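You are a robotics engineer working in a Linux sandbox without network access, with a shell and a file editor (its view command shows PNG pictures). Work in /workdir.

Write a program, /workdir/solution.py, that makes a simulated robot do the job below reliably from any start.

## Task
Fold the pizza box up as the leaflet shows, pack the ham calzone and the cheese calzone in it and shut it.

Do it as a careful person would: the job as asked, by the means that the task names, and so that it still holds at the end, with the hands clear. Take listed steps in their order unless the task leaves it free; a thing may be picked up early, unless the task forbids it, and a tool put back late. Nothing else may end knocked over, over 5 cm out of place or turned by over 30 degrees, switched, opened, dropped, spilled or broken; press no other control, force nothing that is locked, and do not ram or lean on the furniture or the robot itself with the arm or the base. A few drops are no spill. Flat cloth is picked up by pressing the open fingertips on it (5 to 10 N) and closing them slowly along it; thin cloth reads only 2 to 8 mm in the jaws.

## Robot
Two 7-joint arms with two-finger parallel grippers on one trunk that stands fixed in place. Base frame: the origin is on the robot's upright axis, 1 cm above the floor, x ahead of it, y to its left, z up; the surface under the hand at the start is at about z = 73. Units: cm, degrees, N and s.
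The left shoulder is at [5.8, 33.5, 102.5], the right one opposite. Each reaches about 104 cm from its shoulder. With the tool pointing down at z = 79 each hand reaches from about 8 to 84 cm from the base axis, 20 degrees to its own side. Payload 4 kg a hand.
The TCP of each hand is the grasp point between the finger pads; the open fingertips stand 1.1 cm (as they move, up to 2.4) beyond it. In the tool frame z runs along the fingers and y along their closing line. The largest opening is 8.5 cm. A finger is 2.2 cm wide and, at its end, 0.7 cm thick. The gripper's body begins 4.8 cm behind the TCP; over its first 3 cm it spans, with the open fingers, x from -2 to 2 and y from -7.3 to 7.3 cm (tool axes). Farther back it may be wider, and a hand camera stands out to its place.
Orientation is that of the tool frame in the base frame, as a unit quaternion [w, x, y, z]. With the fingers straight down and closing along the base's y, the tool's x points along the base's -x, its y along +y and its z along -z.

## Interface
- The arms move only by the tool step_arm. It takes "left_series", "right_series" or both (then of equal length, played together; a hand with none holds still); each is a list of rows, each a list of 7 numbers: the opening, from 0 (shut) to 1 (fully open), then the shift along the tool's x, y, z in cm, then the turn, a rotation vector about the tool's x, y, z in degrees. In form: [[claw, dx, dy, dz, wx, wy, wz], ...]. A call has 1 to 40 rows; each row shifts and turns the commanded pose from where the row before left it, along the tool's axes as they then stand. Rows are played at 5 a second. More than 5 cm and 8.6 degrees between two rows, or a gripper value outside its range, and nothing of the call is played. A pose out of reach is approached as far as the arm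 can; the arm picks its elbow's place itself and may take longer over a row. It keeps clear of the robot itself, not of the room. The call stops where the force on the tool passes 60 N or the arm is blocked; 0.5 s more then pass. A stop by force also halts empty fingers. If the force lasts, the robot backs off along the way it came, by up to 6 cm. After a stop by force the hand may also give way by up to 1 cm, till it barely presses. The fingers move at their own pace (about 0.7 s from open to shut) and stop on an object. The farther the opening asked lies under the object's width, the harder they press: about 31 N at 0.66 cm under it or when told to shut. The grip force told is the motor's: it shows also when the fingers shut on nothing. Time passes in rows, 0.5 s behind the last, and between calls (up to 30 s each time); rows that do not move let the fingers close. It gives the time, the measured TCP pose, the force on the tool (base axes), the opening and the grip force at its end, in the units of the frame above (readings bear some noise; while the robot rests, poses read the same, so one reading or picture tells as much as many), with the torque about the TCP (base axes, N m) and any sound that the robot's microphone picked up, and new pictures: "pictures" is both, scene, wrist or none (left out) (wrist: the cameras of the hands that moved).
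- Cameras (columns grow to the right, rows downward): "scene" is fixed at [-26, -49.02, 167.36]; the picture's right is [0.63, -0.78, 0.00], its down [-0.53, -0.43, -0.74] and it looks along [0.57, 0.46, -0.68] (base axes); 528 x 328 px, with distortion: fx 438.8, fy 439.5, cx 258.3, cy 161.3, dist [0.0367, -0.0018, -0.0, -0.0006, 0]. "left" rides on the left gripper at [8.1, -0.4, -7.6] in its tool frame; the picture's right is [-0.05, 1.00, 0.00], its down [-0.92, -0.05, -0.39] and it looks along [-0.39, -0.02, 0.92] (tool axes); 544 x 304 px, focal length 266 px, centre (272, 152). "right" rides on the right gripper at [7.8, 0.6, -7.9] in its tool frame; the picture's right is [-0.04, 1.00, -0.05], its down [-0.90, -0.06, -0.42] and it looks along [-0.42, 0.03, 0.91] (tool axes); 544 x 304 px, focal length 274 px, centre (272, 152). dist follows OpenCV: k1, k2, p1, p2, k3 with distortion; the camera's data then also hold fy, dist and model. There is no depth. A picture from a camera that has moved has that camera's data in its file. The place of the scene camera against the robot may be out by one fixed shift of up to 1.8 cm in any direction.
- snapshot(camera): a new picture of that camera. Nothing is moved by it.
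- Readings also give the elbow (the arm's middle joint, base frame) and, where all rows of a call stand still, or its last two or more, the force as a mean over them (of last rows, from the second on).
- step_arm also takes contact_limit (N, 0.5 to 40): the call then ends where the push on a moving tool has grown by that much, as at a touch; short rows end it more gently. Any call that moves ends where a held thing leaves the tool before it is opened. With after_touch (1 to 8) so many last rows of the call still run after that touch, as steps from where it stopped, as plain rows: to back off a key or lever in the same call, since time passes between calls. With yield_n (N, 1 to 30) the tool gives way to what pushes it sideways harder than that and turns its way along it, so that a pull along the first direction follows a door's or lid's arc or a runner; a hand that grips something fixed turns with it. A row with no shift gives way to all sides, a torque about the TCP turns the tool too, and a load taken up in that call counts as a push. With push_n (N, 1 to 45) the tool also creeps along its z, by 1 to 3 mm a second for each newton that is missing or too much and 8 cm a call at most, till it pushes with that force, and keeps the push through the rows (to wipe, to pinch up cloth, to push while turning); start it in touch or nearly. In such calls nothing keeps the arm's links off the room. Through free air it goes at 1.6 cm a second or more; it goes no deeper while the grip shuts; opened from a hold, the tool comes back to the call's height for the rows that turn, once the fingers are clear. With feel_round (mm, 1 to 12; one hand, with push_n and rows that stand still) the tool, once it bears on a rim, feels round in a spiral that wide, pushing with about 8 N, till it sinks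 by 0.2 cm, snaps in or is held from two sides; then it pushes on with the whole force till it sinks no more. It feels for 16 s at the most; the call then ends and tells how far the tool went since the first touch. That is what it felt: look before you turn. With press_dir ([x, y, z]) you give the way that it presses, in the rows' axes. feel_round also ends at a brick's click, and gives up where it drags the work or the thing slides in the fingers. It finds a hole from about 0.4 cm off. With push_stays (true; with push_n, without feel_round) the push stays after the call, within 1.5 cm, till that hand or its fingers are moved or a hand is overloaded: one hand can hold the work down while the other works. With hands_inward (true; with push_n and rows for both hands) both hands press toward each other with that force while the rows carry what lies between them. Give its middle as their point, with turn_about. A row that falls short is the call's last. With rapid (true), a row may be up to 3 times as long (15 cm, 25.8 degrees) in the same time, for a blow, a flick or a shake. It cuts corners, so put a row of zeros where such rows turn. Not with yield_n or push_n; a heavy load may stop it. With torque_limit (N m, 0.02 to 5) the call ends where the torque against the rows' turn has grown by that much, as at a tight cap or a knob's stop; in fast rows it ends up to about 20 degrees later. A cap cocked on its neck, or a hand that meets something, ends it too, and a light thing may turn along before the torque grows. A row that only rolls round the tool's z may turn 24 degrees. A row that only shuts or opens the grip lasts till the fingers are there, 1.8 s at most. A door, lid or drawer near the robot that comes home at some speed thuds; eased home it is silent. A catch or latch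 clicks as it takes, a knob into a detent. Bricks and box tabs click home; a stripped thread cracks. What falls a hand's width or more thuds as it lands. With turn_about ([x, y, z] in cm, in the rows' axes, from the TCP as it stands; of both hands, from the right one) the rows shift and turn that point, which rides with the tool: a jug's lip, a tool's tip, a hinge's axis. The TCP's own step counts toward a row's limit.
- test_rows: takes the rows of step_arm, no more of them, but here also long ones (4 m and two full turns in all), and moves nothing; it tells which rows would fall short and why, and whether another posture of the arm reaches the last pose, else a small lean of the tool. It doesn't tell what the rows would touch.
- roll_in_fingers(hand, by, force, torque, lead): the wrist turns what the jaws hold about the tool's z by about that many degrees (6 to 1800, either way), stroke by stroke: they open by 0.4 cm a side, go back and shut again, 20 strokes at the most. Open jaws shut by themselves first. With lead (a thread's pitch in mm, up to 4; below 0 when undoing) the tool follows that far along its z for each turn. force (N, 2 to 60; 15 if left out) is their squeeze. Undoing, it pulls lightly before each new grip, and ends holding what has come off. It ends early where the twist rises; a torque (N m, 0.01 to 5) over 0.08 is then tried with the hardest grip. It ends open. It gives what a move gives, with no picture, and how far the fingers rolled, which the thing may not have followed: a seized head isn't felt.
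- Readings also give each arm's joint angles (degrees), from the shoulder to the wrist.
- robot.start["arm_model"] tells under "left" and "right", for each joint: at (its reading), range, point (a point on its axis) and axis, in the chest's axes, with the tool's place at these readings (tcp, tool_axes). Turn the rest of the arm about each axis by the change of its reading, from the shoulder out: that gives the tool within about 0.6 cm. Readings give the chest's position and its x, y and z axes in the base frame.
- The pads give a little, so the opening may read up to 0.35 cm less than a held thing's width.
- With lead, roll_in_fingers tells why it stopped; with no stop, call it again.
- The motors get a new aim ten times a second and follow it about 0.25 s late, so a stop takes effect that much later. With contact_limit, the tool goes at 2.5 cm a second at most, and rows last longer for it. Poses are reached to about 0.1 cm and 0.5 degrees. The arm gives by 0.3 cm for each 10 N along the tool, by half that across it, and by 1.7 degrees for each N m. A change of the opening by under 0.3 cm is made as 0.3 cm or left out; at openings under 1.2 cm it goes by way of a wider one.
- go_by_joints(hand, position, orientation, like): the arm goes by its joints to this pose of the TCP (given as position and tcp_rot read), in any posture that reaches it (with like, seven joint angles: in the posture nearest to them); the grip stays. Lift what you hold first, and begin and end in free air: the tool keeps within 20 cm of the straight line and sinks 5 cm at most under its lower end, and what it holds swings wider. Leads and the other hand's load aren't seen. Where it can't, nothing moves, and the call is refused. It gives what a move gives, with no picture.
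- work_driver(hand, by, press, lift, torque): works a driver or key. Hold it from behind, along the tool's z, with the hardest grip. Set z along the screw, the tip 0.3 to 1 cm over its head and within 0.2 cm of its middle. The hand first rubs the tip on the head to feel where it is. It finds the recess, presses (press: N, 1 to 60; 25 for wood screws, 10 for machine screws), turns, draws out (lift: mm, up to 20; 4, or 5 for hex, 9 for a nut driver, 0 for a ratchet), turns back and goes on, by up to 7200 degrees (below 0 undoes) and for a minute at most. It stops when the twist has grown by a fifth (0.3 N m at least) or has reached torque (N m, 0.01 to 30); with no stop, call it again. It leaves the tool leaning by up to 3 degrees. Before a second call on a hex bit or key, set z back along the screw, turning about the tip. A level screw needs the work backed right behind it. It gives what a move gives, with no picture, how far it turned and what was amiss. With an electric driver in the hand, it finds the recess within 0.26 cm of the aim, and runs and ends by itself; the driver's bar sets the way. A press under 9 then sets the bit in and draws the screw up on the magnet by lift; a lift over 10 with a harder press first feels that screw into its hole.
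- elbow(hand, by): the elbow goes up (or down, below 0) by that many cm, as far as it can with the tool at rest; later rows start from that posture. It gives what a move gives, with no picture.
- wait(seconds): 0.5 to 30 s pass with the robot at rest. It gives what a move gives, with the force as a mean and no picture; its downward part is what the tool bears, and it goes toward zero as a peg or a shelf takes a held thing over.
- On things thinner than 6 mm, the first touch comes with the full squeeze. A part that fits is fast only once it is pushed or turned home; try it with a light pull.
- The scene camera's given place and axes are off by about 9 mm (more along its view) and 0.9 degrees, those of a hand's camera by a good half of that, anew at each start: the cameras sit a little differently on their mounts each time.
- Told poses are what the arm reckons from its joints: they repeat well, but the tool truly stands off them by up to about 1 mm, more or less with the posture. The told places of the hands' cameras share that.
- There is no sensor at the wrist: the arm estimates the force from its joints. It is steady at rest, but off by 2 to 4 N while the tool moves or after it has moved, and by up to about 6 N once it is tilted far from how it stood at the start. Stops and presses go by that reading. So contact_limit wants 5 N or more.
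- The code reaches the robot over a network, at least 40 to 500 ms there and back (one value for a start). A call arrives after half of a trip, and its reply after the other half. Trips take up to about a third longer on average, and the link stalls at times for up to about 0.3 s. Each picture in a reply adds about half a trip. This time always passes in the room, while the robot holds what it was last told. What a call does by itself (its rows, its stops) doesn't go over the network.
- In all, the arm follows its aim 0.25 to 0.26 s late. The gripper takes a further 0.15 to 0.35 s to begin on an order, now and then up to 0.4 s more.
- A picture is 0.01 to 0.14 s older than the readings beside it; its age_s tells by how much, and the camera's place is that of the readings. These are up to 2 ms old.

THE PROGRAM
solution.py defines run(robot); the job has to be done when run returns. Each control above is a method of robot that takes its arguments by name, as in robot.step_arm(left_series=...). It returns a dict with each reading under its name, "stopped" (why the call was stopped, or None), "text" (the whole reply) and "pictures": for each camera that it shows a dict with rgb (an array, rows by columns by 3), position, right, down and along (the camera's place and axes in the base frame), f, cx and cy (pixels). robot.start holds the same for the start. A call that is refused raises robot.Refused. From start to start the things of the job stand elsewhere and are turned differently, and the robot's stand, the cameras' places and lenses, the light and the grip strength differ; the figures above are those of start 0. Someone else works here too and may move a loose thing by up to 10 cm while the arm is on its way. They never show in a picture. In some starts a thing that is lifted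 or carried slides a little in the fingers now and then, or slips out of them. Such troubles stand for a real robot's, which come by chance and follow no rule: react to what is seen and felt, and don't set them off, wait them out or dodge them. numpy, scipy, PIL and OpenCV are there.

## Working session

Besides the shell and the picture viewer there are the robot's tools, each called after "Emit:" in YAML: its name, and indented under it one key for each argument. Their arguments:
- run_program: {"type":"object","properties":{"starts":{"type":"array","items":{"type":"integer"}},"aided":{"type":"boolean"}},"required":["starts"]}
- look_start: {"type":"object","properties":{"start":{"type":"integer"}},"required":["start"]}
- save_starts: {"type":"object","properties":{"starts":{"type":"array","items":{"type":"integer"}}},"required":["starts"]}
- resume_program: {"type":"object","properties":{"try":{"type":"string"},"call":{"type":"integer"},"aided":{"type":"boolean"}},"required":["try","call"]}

Start 0 reads:
t: 0.0
left_position: [50.21, 20.72, 100.11]
left_tcp_rot: [0.0, 0.001, 1.0, 0.0]
left_wrist_force: [0.0, 0.0, 0.0]
left_wrist_torque: [0.0, 0.0, 0.0]
left_width: 8.52
left_finger_force: 0.0
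left_joint angles: [-18.9, 33.5, -57.4, 85.1, 28.5, 76.9, 139.5]
left_elbow: [27.32, 41.2, 137.91]
right_position: [51.14, -18.41, 97.95]
right_tcp_rot: [0.0, 0.001, 1.0, 0.0]
right_wrist_force: [0.0, 0.0, 0.0]
right_wrist_torque: [0.0, 0.0, 0.0]
right_width: 8.52
right_finger_force: 0.1
right_joint angles: [-10.4, 33.2, -46.7, 84.7, 24.7, 72.8, 141.0]
right_elbow: [28.1, -37.79, 138.0]
chest position: [0.02, -0.0, 102.47]
chest axes: [[1.0, -0.0004, 0.0], [0.0004, 1.0, 0.0], [0.0, 0.0, 1.0]]
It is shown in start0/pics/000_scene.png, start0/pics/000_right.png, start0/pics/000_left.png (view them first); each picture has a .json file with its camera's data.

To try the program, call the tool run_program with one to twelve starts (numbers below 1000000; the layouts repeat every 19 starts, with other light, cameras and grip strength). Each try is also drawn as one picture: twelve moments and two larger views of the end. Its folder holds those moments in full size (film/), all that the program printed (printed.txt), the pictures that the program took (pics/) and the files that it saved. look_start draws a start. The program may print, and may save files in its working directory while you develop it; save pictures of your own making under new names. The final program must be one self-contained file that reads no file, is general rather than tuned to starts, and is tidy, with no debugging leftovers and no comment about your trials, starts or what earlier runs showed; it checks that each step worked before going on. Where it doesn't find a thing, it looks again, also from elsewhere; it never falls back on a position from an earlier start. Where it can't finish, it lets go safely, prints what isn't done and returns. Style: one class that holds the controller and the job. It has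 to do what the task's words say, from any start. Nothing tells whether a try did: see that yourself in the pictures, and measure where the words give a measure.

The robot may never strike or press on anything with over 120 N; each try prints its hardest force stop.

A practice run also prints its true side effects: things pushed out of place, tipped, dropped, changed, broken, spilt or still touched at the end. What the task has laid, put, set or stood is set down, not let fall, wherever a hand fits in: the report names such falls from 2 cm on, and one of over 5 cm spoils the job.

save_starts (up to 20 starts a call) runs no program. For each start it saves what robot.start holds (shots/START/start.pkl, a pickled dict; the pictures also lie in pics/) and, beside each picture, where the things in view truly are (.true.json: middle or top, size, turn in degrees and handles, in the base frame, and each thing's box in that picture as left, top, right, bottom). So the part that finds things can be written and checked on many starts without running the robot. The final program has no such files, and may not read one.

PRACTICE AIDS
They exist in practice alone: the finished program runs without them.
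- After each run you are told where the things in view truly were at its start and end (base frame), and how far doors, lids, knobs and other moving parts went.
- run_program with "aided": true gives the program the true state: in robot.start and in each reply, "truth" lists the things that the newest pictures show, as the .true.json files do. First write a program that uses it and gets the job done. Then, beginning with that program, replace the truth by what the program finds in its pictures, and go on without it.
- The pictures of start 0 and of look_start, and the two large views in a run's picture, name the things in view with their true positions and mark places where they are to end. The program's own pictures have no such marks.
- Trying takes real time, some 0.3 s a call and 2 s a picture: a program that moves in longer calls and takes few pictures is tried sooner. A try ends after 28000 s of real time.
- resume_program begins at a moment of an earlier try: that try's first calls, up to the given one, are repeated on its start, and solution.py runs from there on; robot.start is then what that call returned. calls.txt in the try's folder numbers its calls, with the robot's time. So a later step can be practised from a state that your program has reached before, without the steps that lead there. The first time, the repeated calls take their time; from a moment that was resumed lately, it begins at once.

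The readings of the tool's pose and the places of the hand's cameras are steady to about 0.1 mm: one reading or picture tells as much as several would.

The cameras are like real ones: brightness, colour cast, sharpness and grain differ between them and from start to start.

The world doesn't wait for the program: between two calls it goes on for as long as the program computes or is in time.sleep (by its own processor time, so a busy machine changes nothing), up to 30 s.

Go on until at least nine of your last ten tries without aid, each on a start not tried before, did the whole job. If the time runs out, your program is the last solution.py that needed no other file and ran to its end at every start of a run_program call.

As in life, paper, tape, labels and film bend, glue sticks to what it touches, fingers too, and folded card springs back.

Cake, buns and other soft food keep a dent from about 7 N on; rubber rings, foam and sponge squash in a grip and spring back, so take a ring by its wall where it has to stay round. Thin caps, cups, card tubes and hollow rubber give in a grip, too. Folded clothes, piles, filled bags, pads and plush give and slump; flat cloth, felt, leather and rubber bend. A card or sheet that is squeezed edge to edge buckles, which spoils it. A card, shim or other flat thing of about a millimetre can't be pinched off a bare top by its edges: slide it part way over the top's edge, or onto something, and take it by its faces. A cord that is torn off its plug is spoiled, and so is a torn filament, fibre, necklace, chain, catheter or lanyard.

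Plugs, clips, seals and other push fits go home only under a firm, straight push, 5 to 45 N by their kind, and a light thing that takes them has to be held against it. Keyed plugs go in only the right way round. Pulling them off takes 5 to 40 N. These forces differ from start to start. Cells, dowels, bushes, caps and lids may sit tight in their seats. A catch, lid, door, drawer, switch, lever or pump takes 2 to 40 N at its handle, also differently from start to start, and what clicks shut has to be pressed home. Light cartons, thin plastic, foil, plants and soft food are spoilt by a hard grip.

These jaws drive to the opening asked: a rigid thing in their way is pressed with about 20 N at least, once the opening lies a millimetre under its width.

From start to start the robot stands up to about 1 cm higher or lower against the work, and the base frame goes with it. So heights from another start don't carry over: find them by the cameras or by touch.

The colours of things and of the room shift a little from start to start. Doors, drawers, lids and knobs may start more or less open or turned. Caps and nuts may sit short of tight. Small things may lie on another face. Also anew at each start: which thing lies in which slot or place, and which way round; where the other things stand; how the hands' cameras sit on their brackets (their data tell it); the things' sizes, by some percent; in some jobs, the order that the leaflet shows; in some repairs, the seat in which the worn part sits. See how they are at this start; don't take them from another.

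```bash
cd /workdir && ls -laR . | head -50 && cat start0/pics/*.json; nproc; python3 -V; pip list 2>/dev/null | head -80
```

```text
.:
total 16
drwxr-xr-x  4 agent agent 4096 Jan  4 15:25 .
drwxr-xr-x 22 root  root  4096 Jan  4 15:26 ..
drwxr-xr-x  2 agent agent 4096 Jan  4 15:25 pics
drwxr-xr-x  3 agent agent 4096 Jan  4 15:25 start0

./pics:
total 8
drwxr-xr-x 2 agent agent 4096 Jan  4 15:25 .
drwxr-xr-x 4 agent agent 4096 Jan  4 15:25 ..

./start0:
total 12
drwxr-xr-x 3 agent agent 4096 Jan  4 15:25 .
drwxr-xr-x 4 agent agent 4096 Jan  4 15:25 ..
drwxr-xr-x 2 agent agent 4096 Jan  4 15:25 pics

./start0/pics:
total 736
drwxr-xr-x 2 agent agent   4096 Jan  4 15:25 .
drwxr-xr-x 3 agent agent   4096 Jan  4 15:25 ..
-rw-r--r-- 1 agent agent    196 Jan  1  1970 000_left.json
-rw-r--r-- 1 agent agent 258044 Jan  1  1970 000_left.png
-rw-r--r-- 1 agent agent    194 Jan  1  1970 000_right.json
-rw-r--r-- 1 agent agent 213500 Jan  1  1970 000_right.png
-rw-r--r-- 1 agent agent    273 Jan  1  1970 000_scene.json
-rw-r--r-- 1 agent agent 257530 Jan  1  1970 000_scene.png
{"position": [42.17, 20.37, 107.67], "right": [0.0552, 0.9984, 0.0024], "down": [0.9176, -0.0516, 0.3942], "along": [0.3937, -0.0195, -0.919], "f": 266.3, "cx": 272.0, "cy": 152.0, "age_s": 0.036}{"position": [43.2, -17.78, 105.69], "right": [0.0437, 0.9977, 0.052], "down": [0.9041, -0.0616, 0.4227], "along": [0.425, 0.0286, -0.9048], "f": 273.9, "cx": 272.0, "cy": 152.0, "age_s": 0.055}{"position": [-26.0, -49.02, 167.36], "right": [0.6296, -0.7769, 0.0], "down": [-0.526, -0.4263, -0.7359], "along": [0.5717, 0.4633, -0.6771], "f": 438.8, "cx": 258.3, "cy": 161.3, "fy": 439.5, "dist": [0.0367, -0.0018, -0.0, -0.0006, 0], "model": "radial", "age_s": 0.025}2
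Python 3.13.15
```

View /workdir/start0/pics/000_scene.png

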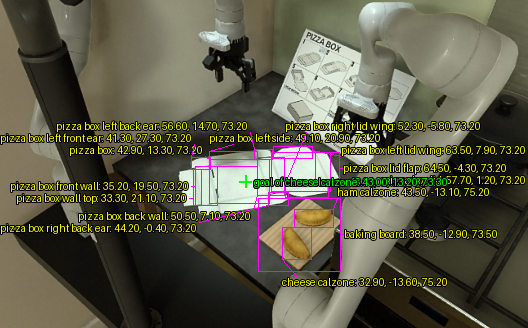

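View /workdir/start0/pics/000_right.png

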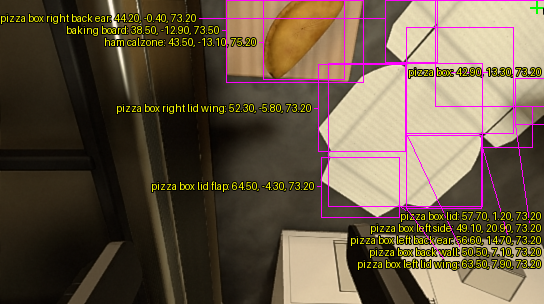

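View /workdir/start0/pics/000_left.png

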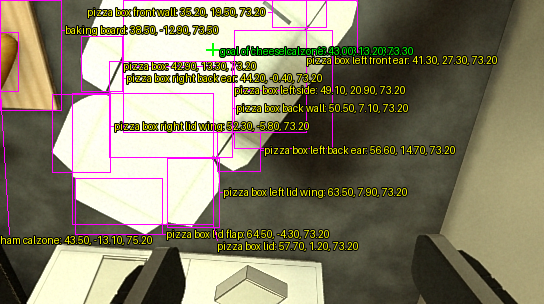

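Emit:
save_starts:
  starts: [0,1,2,3,4,5,6,7,8,9,10,11,12,13,14,15,16,17,18]

```text
shots/0: start.pkl, pics/000_scene.true.json, pics/000_right.true.json, pics/000_left.true.json
shots/1: start.pkl, pics/000_scene.true.json, pics/000_right.true.json, pics/000_left.true.json
shots/2: start.pkl, pics/000_scene.true.json, pics/000_right.true.json, pics/000_left.true.json
shots/3: start.pkl, pics/000_scene.true.json, pics/000_right.true.json, pics/000_left.true.json
shots/4: start.pkl, pics/000_scene.true.json, pics/000_right.true.json, pics/000_left.true.json
shots/5: start.pkl, pics/000_scene.true.json, pics/000_right.true.json, pics/000_left.true.json
shots/6: start.pkl, pics/000_scene.true.json, pics/000_right.true.json, pics/000_left.true.json
shots/7: start.pkl, pics/000_scene.true.json, pics/000_right.true.json, pics/000_left.true.json
shots/8: start.pkl, pics/000_scene.true.json, pics/000_right.true.json, pics/000_left.true.json
shots/9: start.pkl, pics/000_scene.true.json, pics/000_right.true.json, pics/000_left.true.json
shots/10: start.pkl, pics/000_scene.true.json, pics/000_right.true.json, pics/000_left.true.json
shots/11: start.pkl, pics/000_scene.true.json, pics/000_right.true.json, pics/000_left.true.json
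shots/12: start.pkl, pics/000_scene.true.json, pics/000_right.true.json, pics/000_left.true.json
shots/13: start.pkl, pics/000_scene.true.json, pics/000_right.true.json, pics/000_left.true.json
shots/14: start.pkl, pics/000_scene.true.json, pics/000_right.true.json, pics/000_left.true.json
shots/15: start.pkl, pics/000_scene.true.json, pics/000_right.true.json, pics/000_left.true.json
shots/16: start.pkl, pics/000_scene.true.json, pics/000_right.true.json, pics/000_left.true.json
shots/17: start.pkl, pics/000_scene.true.json, pics/000_right.true.json, pics/000_left.true.json
shots/18: start.pkl, pics/000_scene.true.json, pics/000_right.true.json, pics/000_left.true.json
```

```bash
cd /workdir && ls -R shots/0 && cat shots/0/pics/000_scene.true.json && python3 -c "
import pickle
d=pickle.load(open('shots/0/start.pkl','rb'))
for k,v in d.items():
    if k=='pictures':
        for c,p in v.items(): print(c,{kk:(vv if kk!='rgb' else vv.shape) for kk,vv in p.items()})
    else: print(k,repr(v))
"; python3 -c "
import numpy, scipy, cv2, PIL; print(numpy.__version__, scipy.__version__, cv2.__version__, PIL.__version__)
try:
    import matplotlib; print('mpl')
except Exception as e: print(e)
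try:
    import mujoco; print('mujoco')
except Exception as e: print(e)
"
```

```text
shots/0:
pics
start.pkl

shots/0/pics:
000_left.json
000_left.png
000_left.true.json
000_right.json
000_right.png
000_right.true.json
000_scene.json
000_scene.png
000_scene.true.json
{"time_s": 0.0, "things": [{"name": "pizza box", "centre": [42.9, 13.3, 73.2], "size": [15.3, 15.3, 0.3], "yaw": -129.0, "tilt": 0, "foot_top_z": [73.0, 73.3], "box": [209, 159, 269, 203]}, {"name": "ham calzone", "centre": [43.5, -13.1, 75.2], "size": [10.4, 4.8, 2.5], "yaw": 135.0, "tilt": 0, "foot_top_z": [73.9, 76.5], "box": [294, 209, 333, 227]}, {"name": "pizza box inside", "top": [43.0, 13.2, 73.3], "size": [12.6, 11.6], "yaw": -129.0}, {"name": "cheese calzone", "centre": [32.9, -13.6, 75.2], "size": [10.4, 4.8, 2.5], "yaw": 67.0, "tilt": 0, "foot_top_z": [73.9, 76.5], "box": [282, 227, 311, 259]}, {"name": "pizza box left side", "centre": [49.1, 20.9, 73.2], "moves": "turns", "axis": [0.78, -0.63, 0.0], "pivot": [47.7, 19.3, 73.2], "now": 0.0, "shut_open": [90.0, 0.0], "box": [209, 151, 257, 166]}, {"name": "pizza box right lid wing", "centre": [52.3, -5.8, 73.2], "handles": [[52.4, -7.2, 73.2]], "moves": "turns", "axis": [-0.78, 0.63, 0.0], "pivot": [53.1, -4.3, 73.2], "now": 0.0, "shut_open": [90.0, 0.0], "box": [285, 183, 328, 197]}, {"name": "baking board", "centre": [38.5, -12.9, 73.5], "size": [14.1, 20.0, 0.9], "yaw": -96.0, "tilt": 0, "foot_top_z": [73.0, 73.9], "box": [258, 198, 340, 271]}, {"name": "pizza box left back ear", "centre": [56.6, 14.7, 73.2], "handles": [[57.5, 12.9, 73.2]], "moves": "turns", "axis": [-0.63, -0.78, 0.0], "pivot": [54.8, 16.4, 73.2], "now": 0.0, "shut_open": [90.0, 0.0], "box": [254, 149, 272, 159]}, {"name": "pizza box left front ear", "centre": [41.3, 27.3,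 73.2], "handles": [[39.1, 27.9, 73.2]], "moves": "turns", "axis": [0.63, 0.78, 0.0], "pivot": [43.4, 25.6, 73.2], "now": -0.0, "shut_open": [90.0, 0.0], "box": [191, 157, 210, 169]}, {"name": "pizza box back wall", "centre": [50.5, 7.1, 73.2], "moves": "turns", "axis": [-0.63, -0.78, 0.0], "pivot": [48.8, 8.5, 73.2], "now": -0.0, "shut_open": [90.0, 0.0], "box": [257, 157, 284, 195]}, {"name": "pizza box front wall", "centre": [35.2, 19.5, 73.2], "moves": "turns", "axis": [0.63, 0.78, 0.0], "pivot": [36.9, 18.2, 73.2], "now": -0.0, "shut_open": [90.0, 0.0], "box": [195, 166, 217, 205]}, {"name": "pizza box right back ear", "centre": [44.2, -0.4, 73.2], "handles": [[45.9, -1.3, 73.2]], "moves": "turns", "axis": [-0.63, -0.78, 0.0], "pivot": [42.3, 1.0, 73.2], "now": 0.0, "shut_open": [90.0, 0.0], "box": [268, 192, 288, 205]}, {"name": "pizza box lid flap", "centre": [64.5, -4.3, 73.2], "handles": [[65.3, -5.0, 73.2]], "moves": "turns", "axis": [-0.63, -0.78, 0.0], "pivot": [63.2, -3.3, 73.2], "now": 0.0, "shut_open": [90.0, 0.0], "box": [315, 152, 339, 183]}, {"name": "pizza box wall top", "centre": [33.3, 21.1, 73.2], "moves": "turns", "axis": [0.63, 0.78, 0.0], "pivot": [33.6, 20.9, 73.2], "now": 0.0, "shut_open": [90.0, 0.0], "box": [193, 169, 201, 205]}, {"name": "pizza box lid", "centre": [57.7, 1.2, 73.2], "moves": "turns", "axis": [-0.63, -0.78, 0.0], "pivot": [52.1, 5.8, 73.2], "now": 0.0, "shut_open": [90.0, 0.0], "box": [271, 152, 330, 191]}, {"name": "pizza box left lid wing", "centre": [63.5, 7.9, 73.2], "handles": [[64.9, 8.1, 73.2]], "moves": "turns", "axis": [0.78, -0.63, 0.0], "pivot": [62.2, 6.8, 73.2], "now": 0.0, "shut_open": [90.0, 0.0], "box": [273, 146, 312, 158]}]}stopped None
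text 't: 0.0\nleft_position: [50.21, 20.72, 100.11]\nleft_tcp_rot: [0.0, 0.001, 1.0, 0.0]\nleft_wrist_force: [0.0, 0.0, 0.0]\nleft_wrist_torque: [0.0, 0.0, 0.0]\nleft_width: 8.52\nleft_finger_force: 0.0\nleft_joint angles: [-18.9, 33.5, -57.4, 85.1, 28.5, 76.9, 139.5]\nleft_elbow: [27.32, 41.2, 137.91]\nright_position: [51.14, -18.41, 97.95]\nright_tcp_rot: [0.0, 0.001, 1.0, 0.0]\nright_wrist_force: [0.0, 0.0, 0.0]\nright_wrist_torque: [0.0, 0.0, 0.0]\nright_width: 8.52\nright_finger_force: 0.1\nright_joint angles: [-10.4, 33.2, -46.7, 84.7, 24.7, 72.8, 141.0]\nright_elbow: [28.1, -37.79, 138.0]\nchest position: [0.02, -0.0, 102.47]\nchest axes: [[1.0, -0.0004, 0.0], [0.0004, 1.0, 0.0], [0.0, 0.0, 1.0]]'
t 0.0
left_position [50.21, 20.72, 100.11]
left_tcp_rot [0.0, 0.001, 1.0, 0.0]
left_wrist_force [0.0, 0.0, 0.0]
left_wrist_torque [0.0, 0.0, 0.0]
left_width 8.52
left_finger_force 0.0
left_joint angles [-18.9, 33.5, -57.4, 85.1, 28.5, 76.9, 139.5]
left_elbow [27.32, 41.2, 137.91]
right_position [51.14, -18.41, 97.95]
right_tcp_rot [0.0, 0.001, 1.0, 0.0]
right_wrist_force [0.0, 0.0, 0.0]
right_wrist_torque [0.0, 0.0, 0.0]
right_width 8.52
right_finger_force 0.1
right_joint angles [-10.4, 33.2, -46.7, 84.7, 24.7, 72.8, 141.0]
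right_elbow [28.1, -37.79, 138.0]
chest position [0.02, -0.0, 102.47]
chest axes [[1.0, -0.0004, 0.0], [0.0004, 1.0, 0.0], [0.0, 0.0, 1.0]]
scene {'position': array([-26.  , -49.02, 167.36]), 'right': array([ 0.6296, -0.7769,  0.    ]), 'down': array([-0.526 , -0.4263, -0.7359]), 'along': array([ 0.5717,  0.4633, -0.6771]), 'f': 438.8, 'cx': 258.3, 'cy': 161.3, 'fy': 439.5, 'dist': array([ 0.0367, -0.0018, -0.    , -0.0006,  0.    ]), 'model': 'radial', 'age_s': 0.025, 'rgb': (328, 528, 3)}
right {'position': array([ 43.2 , -17.78, 105.69]), 'right': array([0.0437, 0.9977, 0.052 ]), 'down': array([ 0.9041, -0.0616,  0.4227]), 'along': array([ 0.425 ,  0.0286, -0.9048]), 'f': 273.9, 'cx': 272.0, 'cy': 152.0, 'age_s': 0.055, 'rgb': (304, 544, 3)}
left {'position': array([ 42.17,  20.37, 107.67]), 'right': array([0.0552, 0.9984, 0.0024]), 'down': array([ 0.9176, -0.0516,  0.3942]), 'along': array([ 0.3937, -0.0195, -0.919 ]), 'f': 266.3, 'cx': 272.0, 'cy': 152.0, 'age_s': 0.036, 'rgb': (304, 544, 3)}
arm_model {'left': {'at': [-18.94, 33.49, -57.41, 85.14, 28.51, 76.92, 139.47], 'range': [[-175.0, 175.0], [-126.0, 126.0], [-175.0, 175.0], [2.0, 145.0], [-175.0, 175.0], [-117.0, 117.0], [-175.0, 175.0]], 'point': [[6.0, 33.0, -12.84], [5.83, 33.51, 0.0], [16.6, 37.88, 17.54], [27.27, 41.18, 35.39], [42.38, 27.5, 30.98], [50.21, 20.78, 28.59], [50.21, 20.76, 11.85]], 'axis': [[0.0, 0.0, -1.0], [-0.3246, 0.9458, 0.0], [0.522, 0.1791, 0.8339], [0.4897, 0.7376, -0.4649], [0.7402, -0.6335, -0.2255], [0.6503, 0.7597, 0.0001], [0.0007, -0.0004, -1.0]], 'slides': [False, False, False, False, False, False, False], 'tcp': [50.22, 20.75, -2.36], 'tool_axes': [[-1.0, 0.0005, -0.0007], [0.0005, 1.0, -0.0004], [0.0007, -0.0004, -1.0]]}, 'right': {'at': [-10.38, 33.17, -46.72, 84.7, 24.66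, 72.76, 140.96], 'range': [[-175.0, 175.0], [-126.0, 126.0], [-175.0, 175.0], [2.0, 145.0], [-175.0, 175.0], [-117.0, 117.0], [-175.0, 175.0]], 'point': [[6.0, -33.0, -12.84], [5.9, -33.53, 0.0], [17.11, -36.23, 17.61], [28.13, -37.8, 35.47], [43.3, -24.78, 29.56], [51.15, -18.4, 26.42], [51.14, -18.38, 9.67]], 'axis': [[0.0, 0.0, 1.0], [0.1802, 0.9836, 0.0], [-0.5382, 0.0986, -0.8371], [-0.476, 0.7841, 0.3983], [-0.7424, -0.601, 0.2961], [-0.6293, 0.7772, -0.0002], [-0.0003, 0.0, 1.0]], 'slides': [False, False, False, False, False, False, False], 'tcp': [51.15, -18.38, -4.53], 'tool_axes': [[-1.0, 0.0007, -0.0003], [0.0007, 1.0, 0.0], [0.0003, 0.0, -1.0]]}}
2.3.5 1.16.1 4.12.0 12.3.0
No module named 'matplotlib'
mujoco
```

```bash
cd /workdir && mkdir -p v && python3 -c "
from PIL import Image
ims=[Image.open(f'shots/{i}/pics/000_scene.png') for i in range(19)]
for k in range(2):
    W=Image.new('RGB',(528*3,328*4))
    for j,im in enumerate(ims[k*10:k*10+10]):
        W.paste(im,((j%3)*528,(j//3)*328))
    W.save(f'v/scenes{k}.png')
ims[0].resize((528*3,328*3),Image.LANCZOS).save('v/s0.png')
"
python3 - <<'E'
import json
for i in range(19):
    T={}
    for c in ('scene','left','right'):
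        for t in json.load(open(f'/workdir/shots/{i}/pics/000_{c}.true.json'))['things']: T[t['name']]=t
    print(i,[(n.replace('pizza ','')[:6],T[n]['centre'],T[n]['size'],T[n]['yaw']) for n in ('pizza box','ham calzone','cheese calzone','baking board') if n in T])
    if i==0: print(list(T))
E
```

```text
0 [('box', [42.9, 13.3, 73.2], [15.3, 15.3, 0.3], -129.0), ('ham ca', [43.5, -13.1, 75.2], [10.4, 4.8, 2.5], 135.0), ('cheese', [32.9, -13.6, 75.2], [10.4, 4.8, 2.5], 67.0), ('baking', [38.5, -12.9, 73.5], [14.1, 20.0, 0.9], -96.0)]
['pizza box', 'ham calzone', 'pizza box inside', 'cheese calzone', 'pizza box left side', 'pizza box right lid wing', 'baking board', 'pizza box left back ear', 'pizza box left front ear', 'pizza box back wall', 'pizza box front wall', 'pizza box right back ear', 'pizza box lid flap', 'pizza box wall top', 'pizza box lid', 'pizza box left lid wing']
1 [('box', [63.3, 31.0, 73.4], [15.3, 15.3, 0.3], -72.0), ('ham ca', [56.0, 1.9, 75.5], [10.4, 4.8, 2.5], -35.0), ('cheese', [64.3, 7.3, 75.5], [10.4, 4.8, 2.5], 64.0)]
2 [('box', [58.3, 17.5, 74.7], [15.3, 15.3, 0.3], -109.0), ('ham ca', [48.3, -8.0, 76.8], [10.4, 4.8, 2.5], -142.0), ('cheese', [58.7, -5.4, 76.8], [10.4, 4.8, 2.5], -125.0), ('baking', [54.5, -6.0, 75.0], [14.2, 20.6, 1.0], 84.0)]
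3 [('box', [55.8, 29.1, 73.8], [15.3, 15.3, 0.3], -25.0), ('ham ca', [76.3, 6.2, 75.9], [10.4, 4.8, 2.5], -60.0), ('cheese', [83.7, 8.6, 75.9], [10.4, 4.8, 2.5], -70.0)]
4 [('box', [68.7, 12.4, 74.7], [15.3, 15.3, 0.3], 25.0), ('ham ca', [62.6, -11.3, 76.9], [10.4, 4.8, 2.5], 115.0), ('cheese', [70.9, -16.0, 76.9], [10.4, 4.8, 2.5], 75.0), ('baking', [67.6, -14.4, 75.1], [14.8, 19.6, 1.0], 79.0)]
5 [('box', [57.9, 16.2, 74.8], [15.3, 15.3, 0.3], 1.0), ('ham ca', [57.4, -10.8, 76.9], [10.4, 4.8, 2.5], 21.0), ('cheese', [68.7, -9.7, 76.9], [10.4, 4.8, 2.5], 48.0)]
6 [('box', [43.0, 18.3, 75.0], [15.3, 15.3, 0.3], -45.0), ('ham ca', [51.7, -8.1, 77.2], [10.4, 4.8, 2.5], 126.0), ('cheese', [41.5, -10.2, 77.2], [10.4, 4.8, 2.5], 56.0), ('baking', [46.7, -8.9, 75.4], [13.8, 19.7, 1.0], -88.0)]
7 [('box', [39.6, 21.5, 73.2], [15.3, 15.3, 0.3], 8.0), ('ham ca', [32.0, -9.4, 75.3], [10.4, 4.8, 2.5], 131.0), ('cheese', [38.2, -5.9, 75.3], [10.4, 4.8, 2.5], -63.0), ('baking', [35.6, -6.9, 73.5], [14.8, 18.2, 0.9], -93.0)]
8 [('box', [40.5, 12.3, 74.8], [15.3, 15.3, 0.3], -89.0), ('ham ca', [53.9, -9.2, 77.0], [10.4, 4.8, 2.5], 110.0), ('cheese', [43.9, -10.2, 77.0], [10.4, 4.8, 2.5], -165.0), ('baking', [49.1, -10.7, 75.2], [13.9, 20.4, 1.0], -89.0)]
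9 [('box', [60.4, 13.9, 73.3], [15.3, 15.3, 0.3], 9.0), ('ham ca', [70.4, -17.6, 75.4], [10.4, 4.8, 2.5], -117.0), ('cheese', [60.5, -12.7, 75.4], [10.4, 4.8, 2.5], 69.0)]
10 [('box', [50.1, 11.2, 73.7], [15.3, 15.3, 0.3], -59.0), ('ham ca', [65.9, -8.0, 75.9], [10.4, 4.8, 2.5], -34.0), ('cheese', [74.9, -9.8, 75.9], [10.4, 4.8, 2.5], 115.0)]
11 [('box', [55.8, 26.3, 73.3], [15.3, 15.3, 0.3], -97.0), ('ham ca', [54.7, 5.8, 75.4], [10.4, 4.8, 2.5], -32.0), ('cheese', [62.5, 2.2, 75.4], [10.4, 4.8, 2.5], -91.0), ('baking', [57.7, 4.9, 73.7], [14.8, 17.9, 1.0], 88.0)]
12 [('box', [54.7, 13.1, 75.1], [15.3, 15.3, 0.3], -98.0), ('ham ca', [65.6, -7.0, 77.2], [10.4, 4.8, 2.5], 45.0), ('cheese', [74.1, -13.3, 77.2], [10.4, 4.8, 2.5], -152.0), ('baking', [71.0, -10.7, 75.4], [14.9, 18.7, 1.0], -113.0)]
13 [('box', [56.8, 14.8, 73.4], [15.3, 15.3, 0.3], -101.0), ('ham ca', [70.0, -11.2, 75.5], [10.4, 4.8, 2.5], 156.0), ('cheese', [81.3, -9.4, 75.5], [10.4, 4.8, 2.5], -67.0), ('baking', [75.4, -11.7, 73.8], [13.3, 17.8, 1.0], 98.0)]
14 [('box', [52.1, 37.0, 74.9], [15.3, 15.3, 0.3], -87.0), ('ham ca', [56.0, 7.6, 77.0], [10.4, 4.8, 2.5], 169.0), ('cheese', [59.8, 17.0, 77.0], [10.4, 4.8, 2.5], 32.0)]
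15 [('box', [61.4, 24.6, 73.4], [15.3, 15.3, 0.3], -48.0), ('ham ca', [75.0, 2.5, 75.5], [10.4, 4.8, 2.5], 154.0), ('cheese', [82.5, 7.9, 75.5], [10.4, 4.8, 2.5], -48.0)]
16 [('box', [41.1, 16.0, 73.5], [15.3, 15.3, 0.3], -69.0), ('ham ca', [44.8, -5.9, 75.6], [10.4, 4.8, 2.5], 60.0), ('cheese', [35.4, -6.0, 75.6], [10.4, 4.8, 2.5], -45.0), ('baking', [41.6, -7.6, 73.8], [14.4, 20.2, 1.0], -82.0)]
17 [('box', [60.1, 19.5, 74.5], [15.3, 15.3, 0.3], -79.0), ('ham ca', [63.5, -3.5, 76.6], [10.4, 4.8, 2.5], 115.0), ('cheese', [74.2, -4.0, 76.6], [10.4, 4.8, 2.5], -37.0)]
18 [('box', [59.9, 13.5, 74.8], [15.3, 15.3, 0.3], -103.0), ('ham ca', [56.7, -7.2, 76.8], [10.4, 4.8, 2.5], -83.0), ('cheese', [63.6, -14.4, 76.8], [10.4, 4.8, 2.5], 78.0), ('baking', [61.6, -11.0, 75.1], [14.1, 20.4, 0.9], -118.0)]
```

View /workdir/v/s0.png

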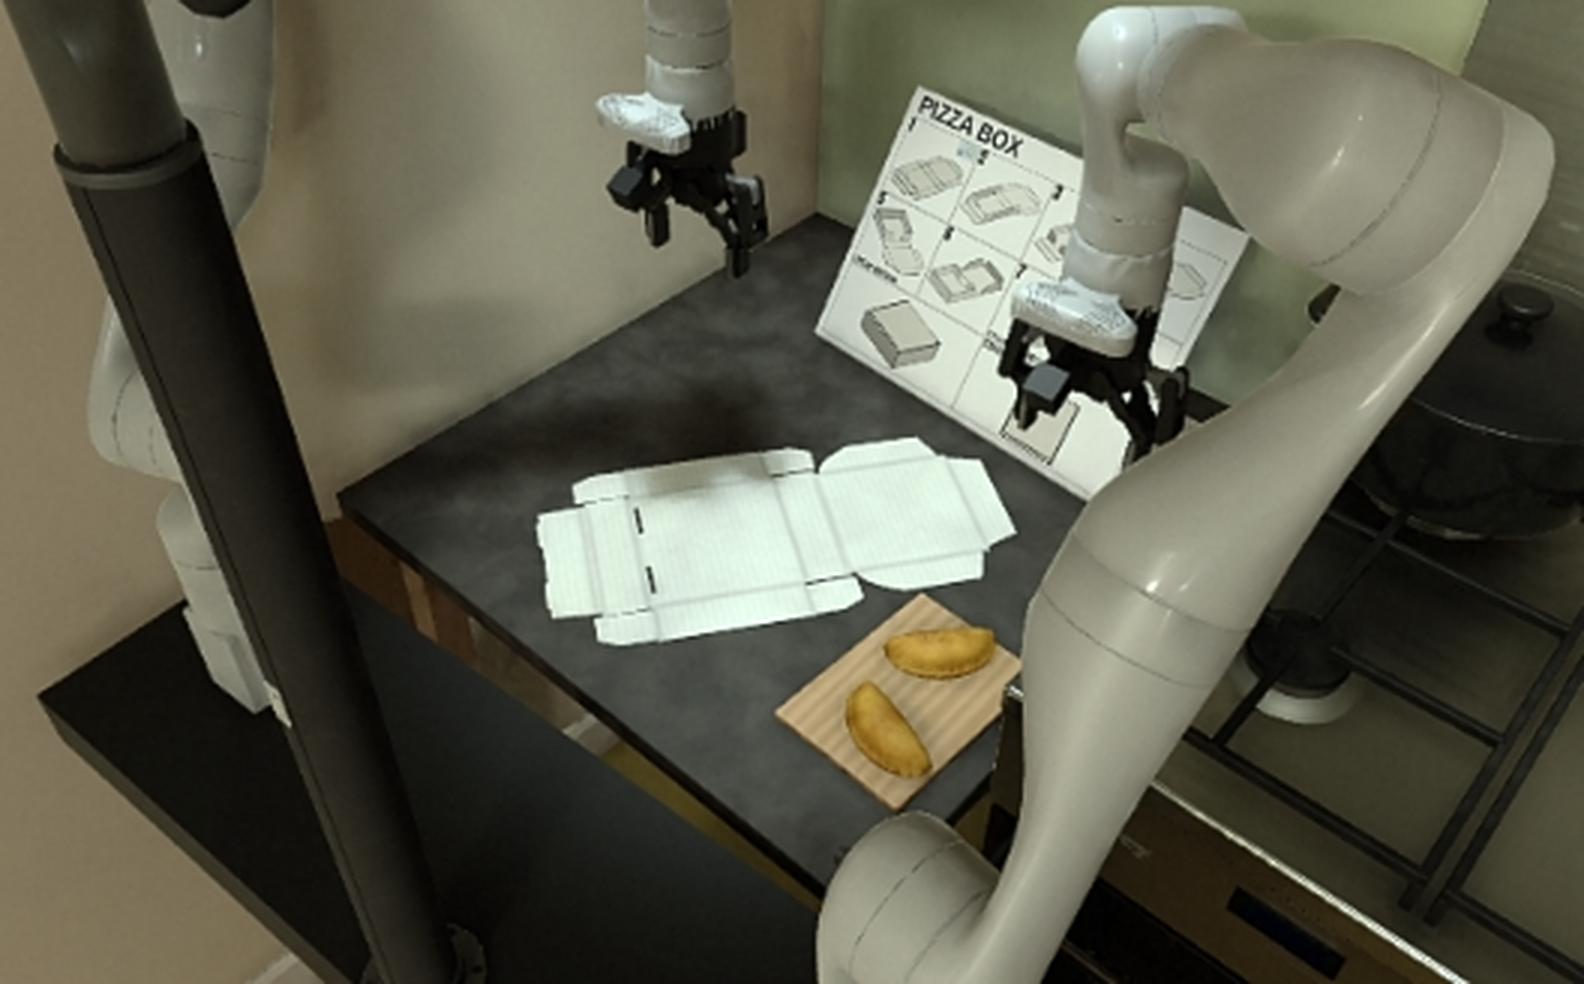

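View /workdir/v/scenes0.png

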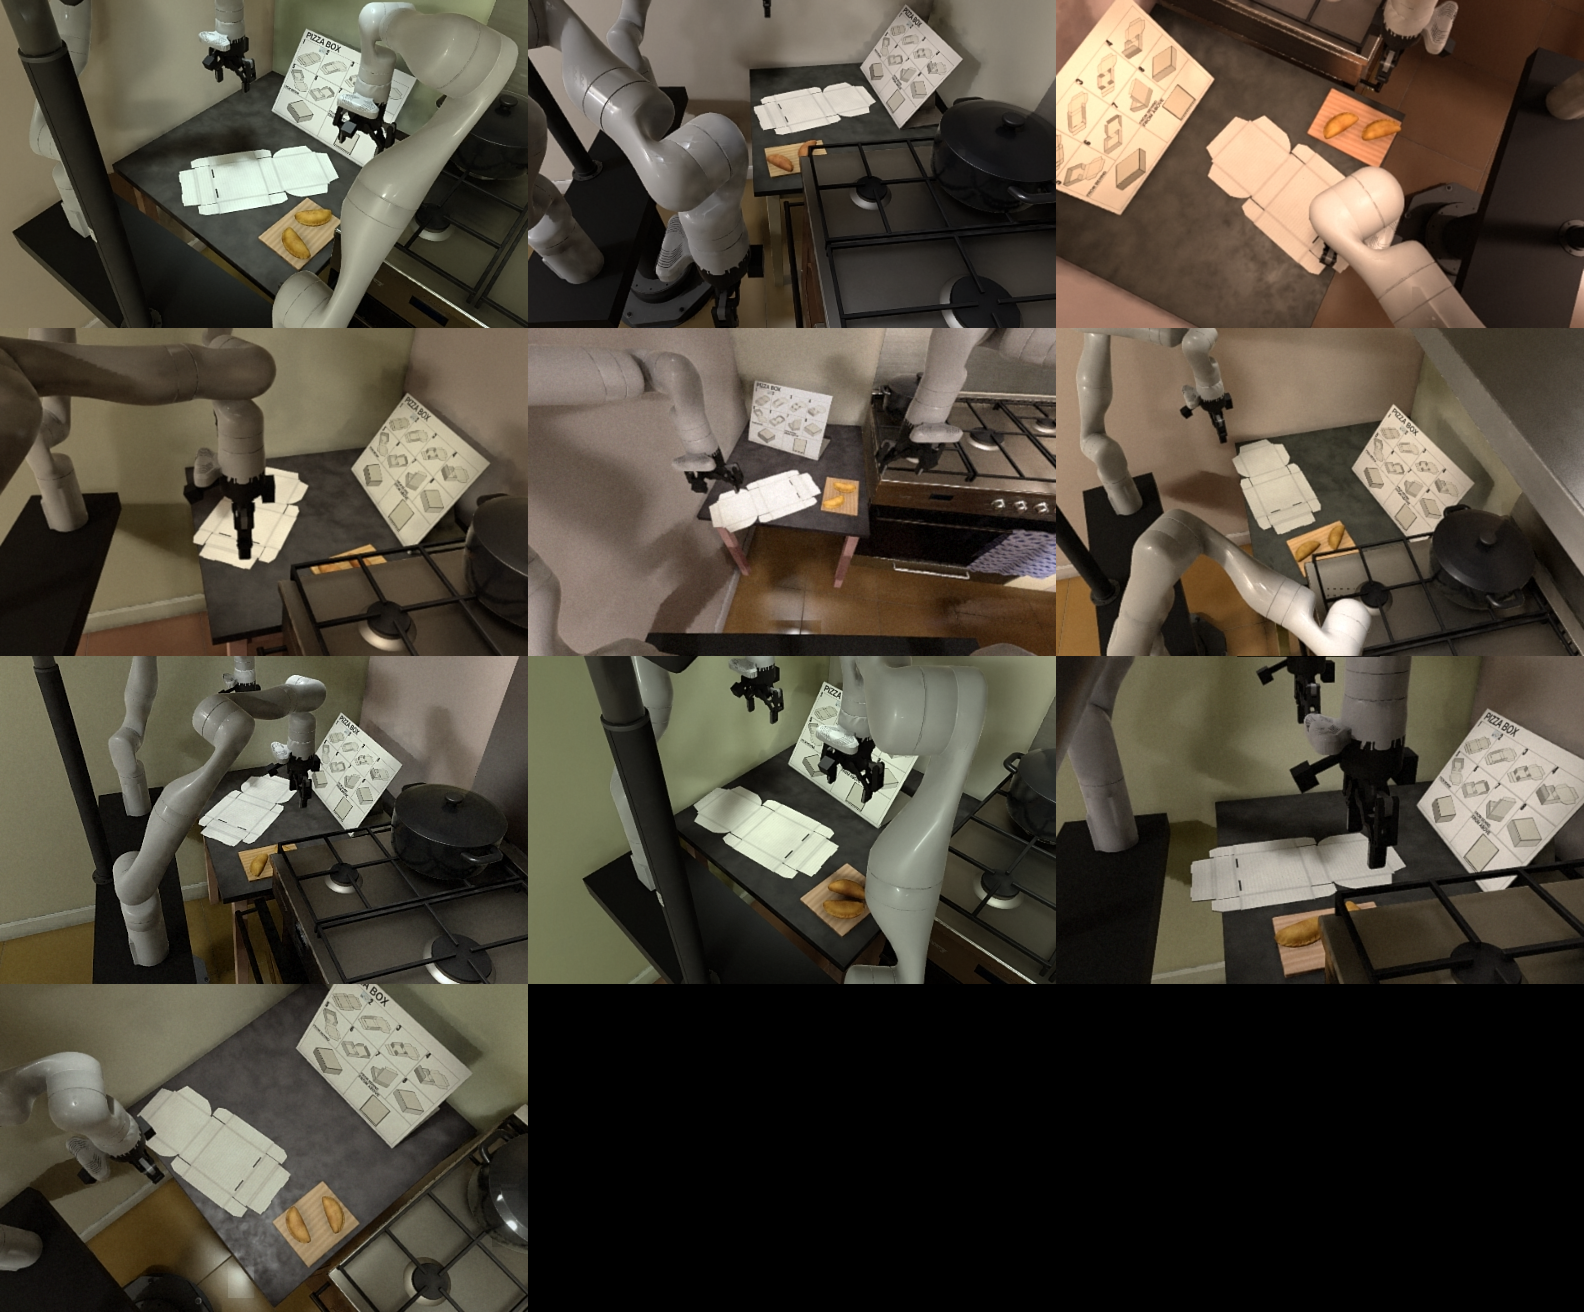

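View /workdir/v/scenes1.png

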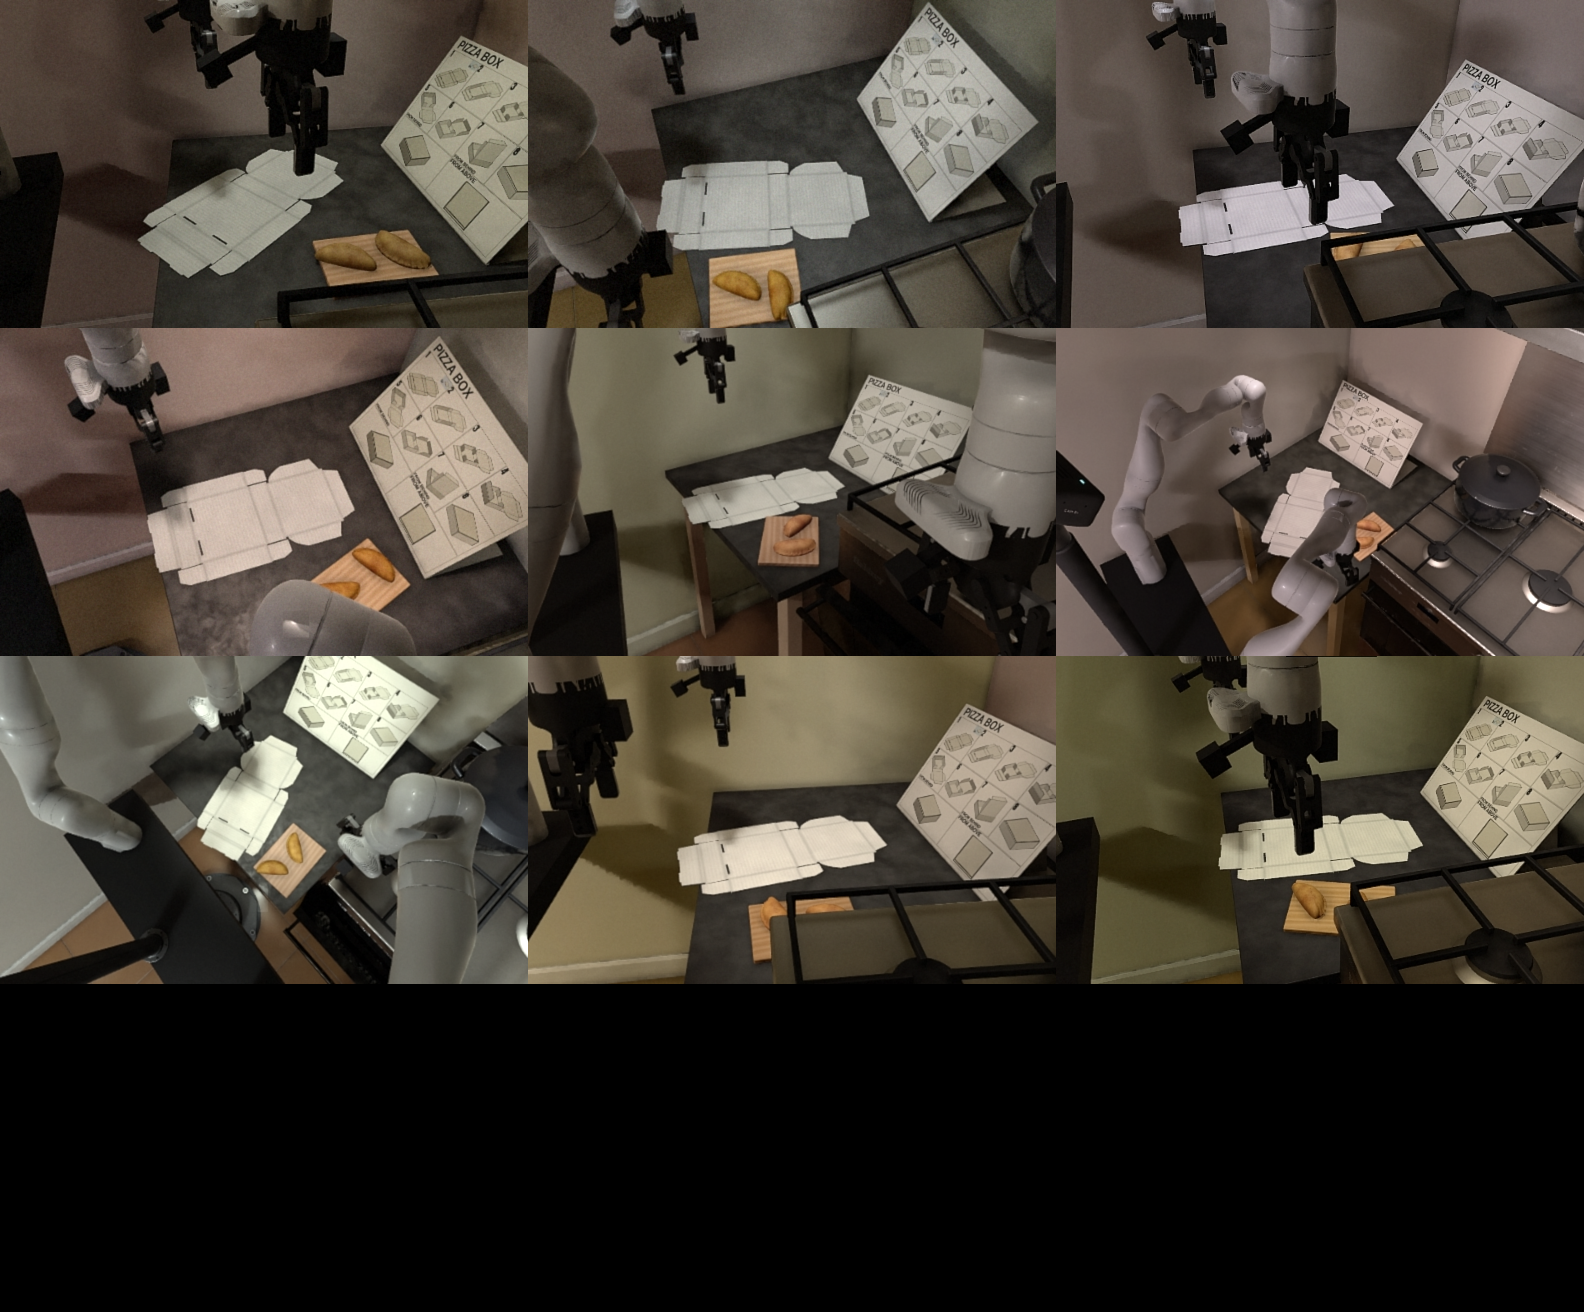

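```bash
cd /workdir && mkdir -p dev && cat > dev/base0.py <<'E'
import numpy as np, pickle
from scipy.spatial.transform import Rotation as Rot
def quat2R(q): return Rot.from_quat([q[1],q[2],q[3],q[0]]).as_matrix()
def frame(z, y):
    z=np.array(z,float); z/=np.linalg.norm(z); y=np.array(y,float); y-=z*(y@z); y/=np.linalg.norm(y)
    return np.column_stack([np.cross(y,z),y,z])
class B:
    def __init__(s,robot):
        s.r=robot; s.last=robot.start; s.grip={h:robot.start[h+'_width']/8.5 for h in('left','right')}
    def pose(s,h): return np.array(s.last[h+'_position'],float), quat2R(s.last[h+'_tcp_rot'])
    def go(s,h,p=None,R=None,g=None,v=4,w=8,pad=0,**kw):
        p0,R0=s.pose(h)
        p=p0 if p is None else np.array(p,float); R=R0 if R is None else R
        if g is not None: s.grip[h]=g
        rv=Rot.from_matrix(R0.T@R).as_rotvec()
        n=int(max(1,np.ceil(np.linalg.norm(p-p0)/v),np.ceil(np.degrees(np.linalg.norm(rv))/w)))
        rows=[]
        for i in range(n):
            Ri=R0@Rot.from_rotvec(rv*i/n).as_matrix()
            rows.append([min(1,s.grip[h]),*(Ri.T@(p-p0)/n),*np.degrees(rv/n)])
        rows+=[[min(1,s.grip[h]),0,0,0,0,0,0]]*pad
        rows=[[float(x) for x in r] for r in rows]
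        for k in range(0,len(rows),40):
            s.last=s.r.step_arm(**{h+'_series':rows[k:k+40]},**kw)
            if s.last['stopped']: print('STOP',s.last['stopped']); break
        print(h,np.round(p,2),s.last[h+'_position'],s.last[h+'_wrist_force'],s.last[h+'_width'],s.last['t'])
        return s.last
E
cat dev/base0.py > solution.py; cat >> solution.py <<'E'
def run(robot):
    b=B(robot)
    print([m for m in dir(robot) if not m.startswith('_')])
    print(robot.start.get('truth'))
    b.go('right',[37,-12,110])
    # camera looks 23 deg forward of the tool z
    def Rt(a): a=np.radians(a); return frame([np.sin(a),0,-np.cos(a)],[0,1,0])
    b.go('left',[52,24,102],Rt(35),pad=2,pictures='both')
    print(b.last['text'])
    for y in (36,27,18,9):
        b.go('left',[65+(y-22)*0.1,y,101],Rt(25),pad=2,pictures='wrist')
    for y in (9,18,27,36):
        b.go('left',[60+(y-22)*0.1,y,94],Rt(25),pad=2,pictures='wrist')
    for y in (32,14):
        b.go('left',[55+(y-22)*0.1,y,88],Rt(25),pad=2,pictures='wrist')
    b.go('left',[42,28,100],Rt(-23),pad=2,pictures='wrist')
    for y in (10,20,30,42):
        b.go('left',[44,y,84],Rt(-15),pad=2,pictures='wrist')
    print(b.last.keys())
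    print(b.last['truth'])
E
```

```text
(no output)
```

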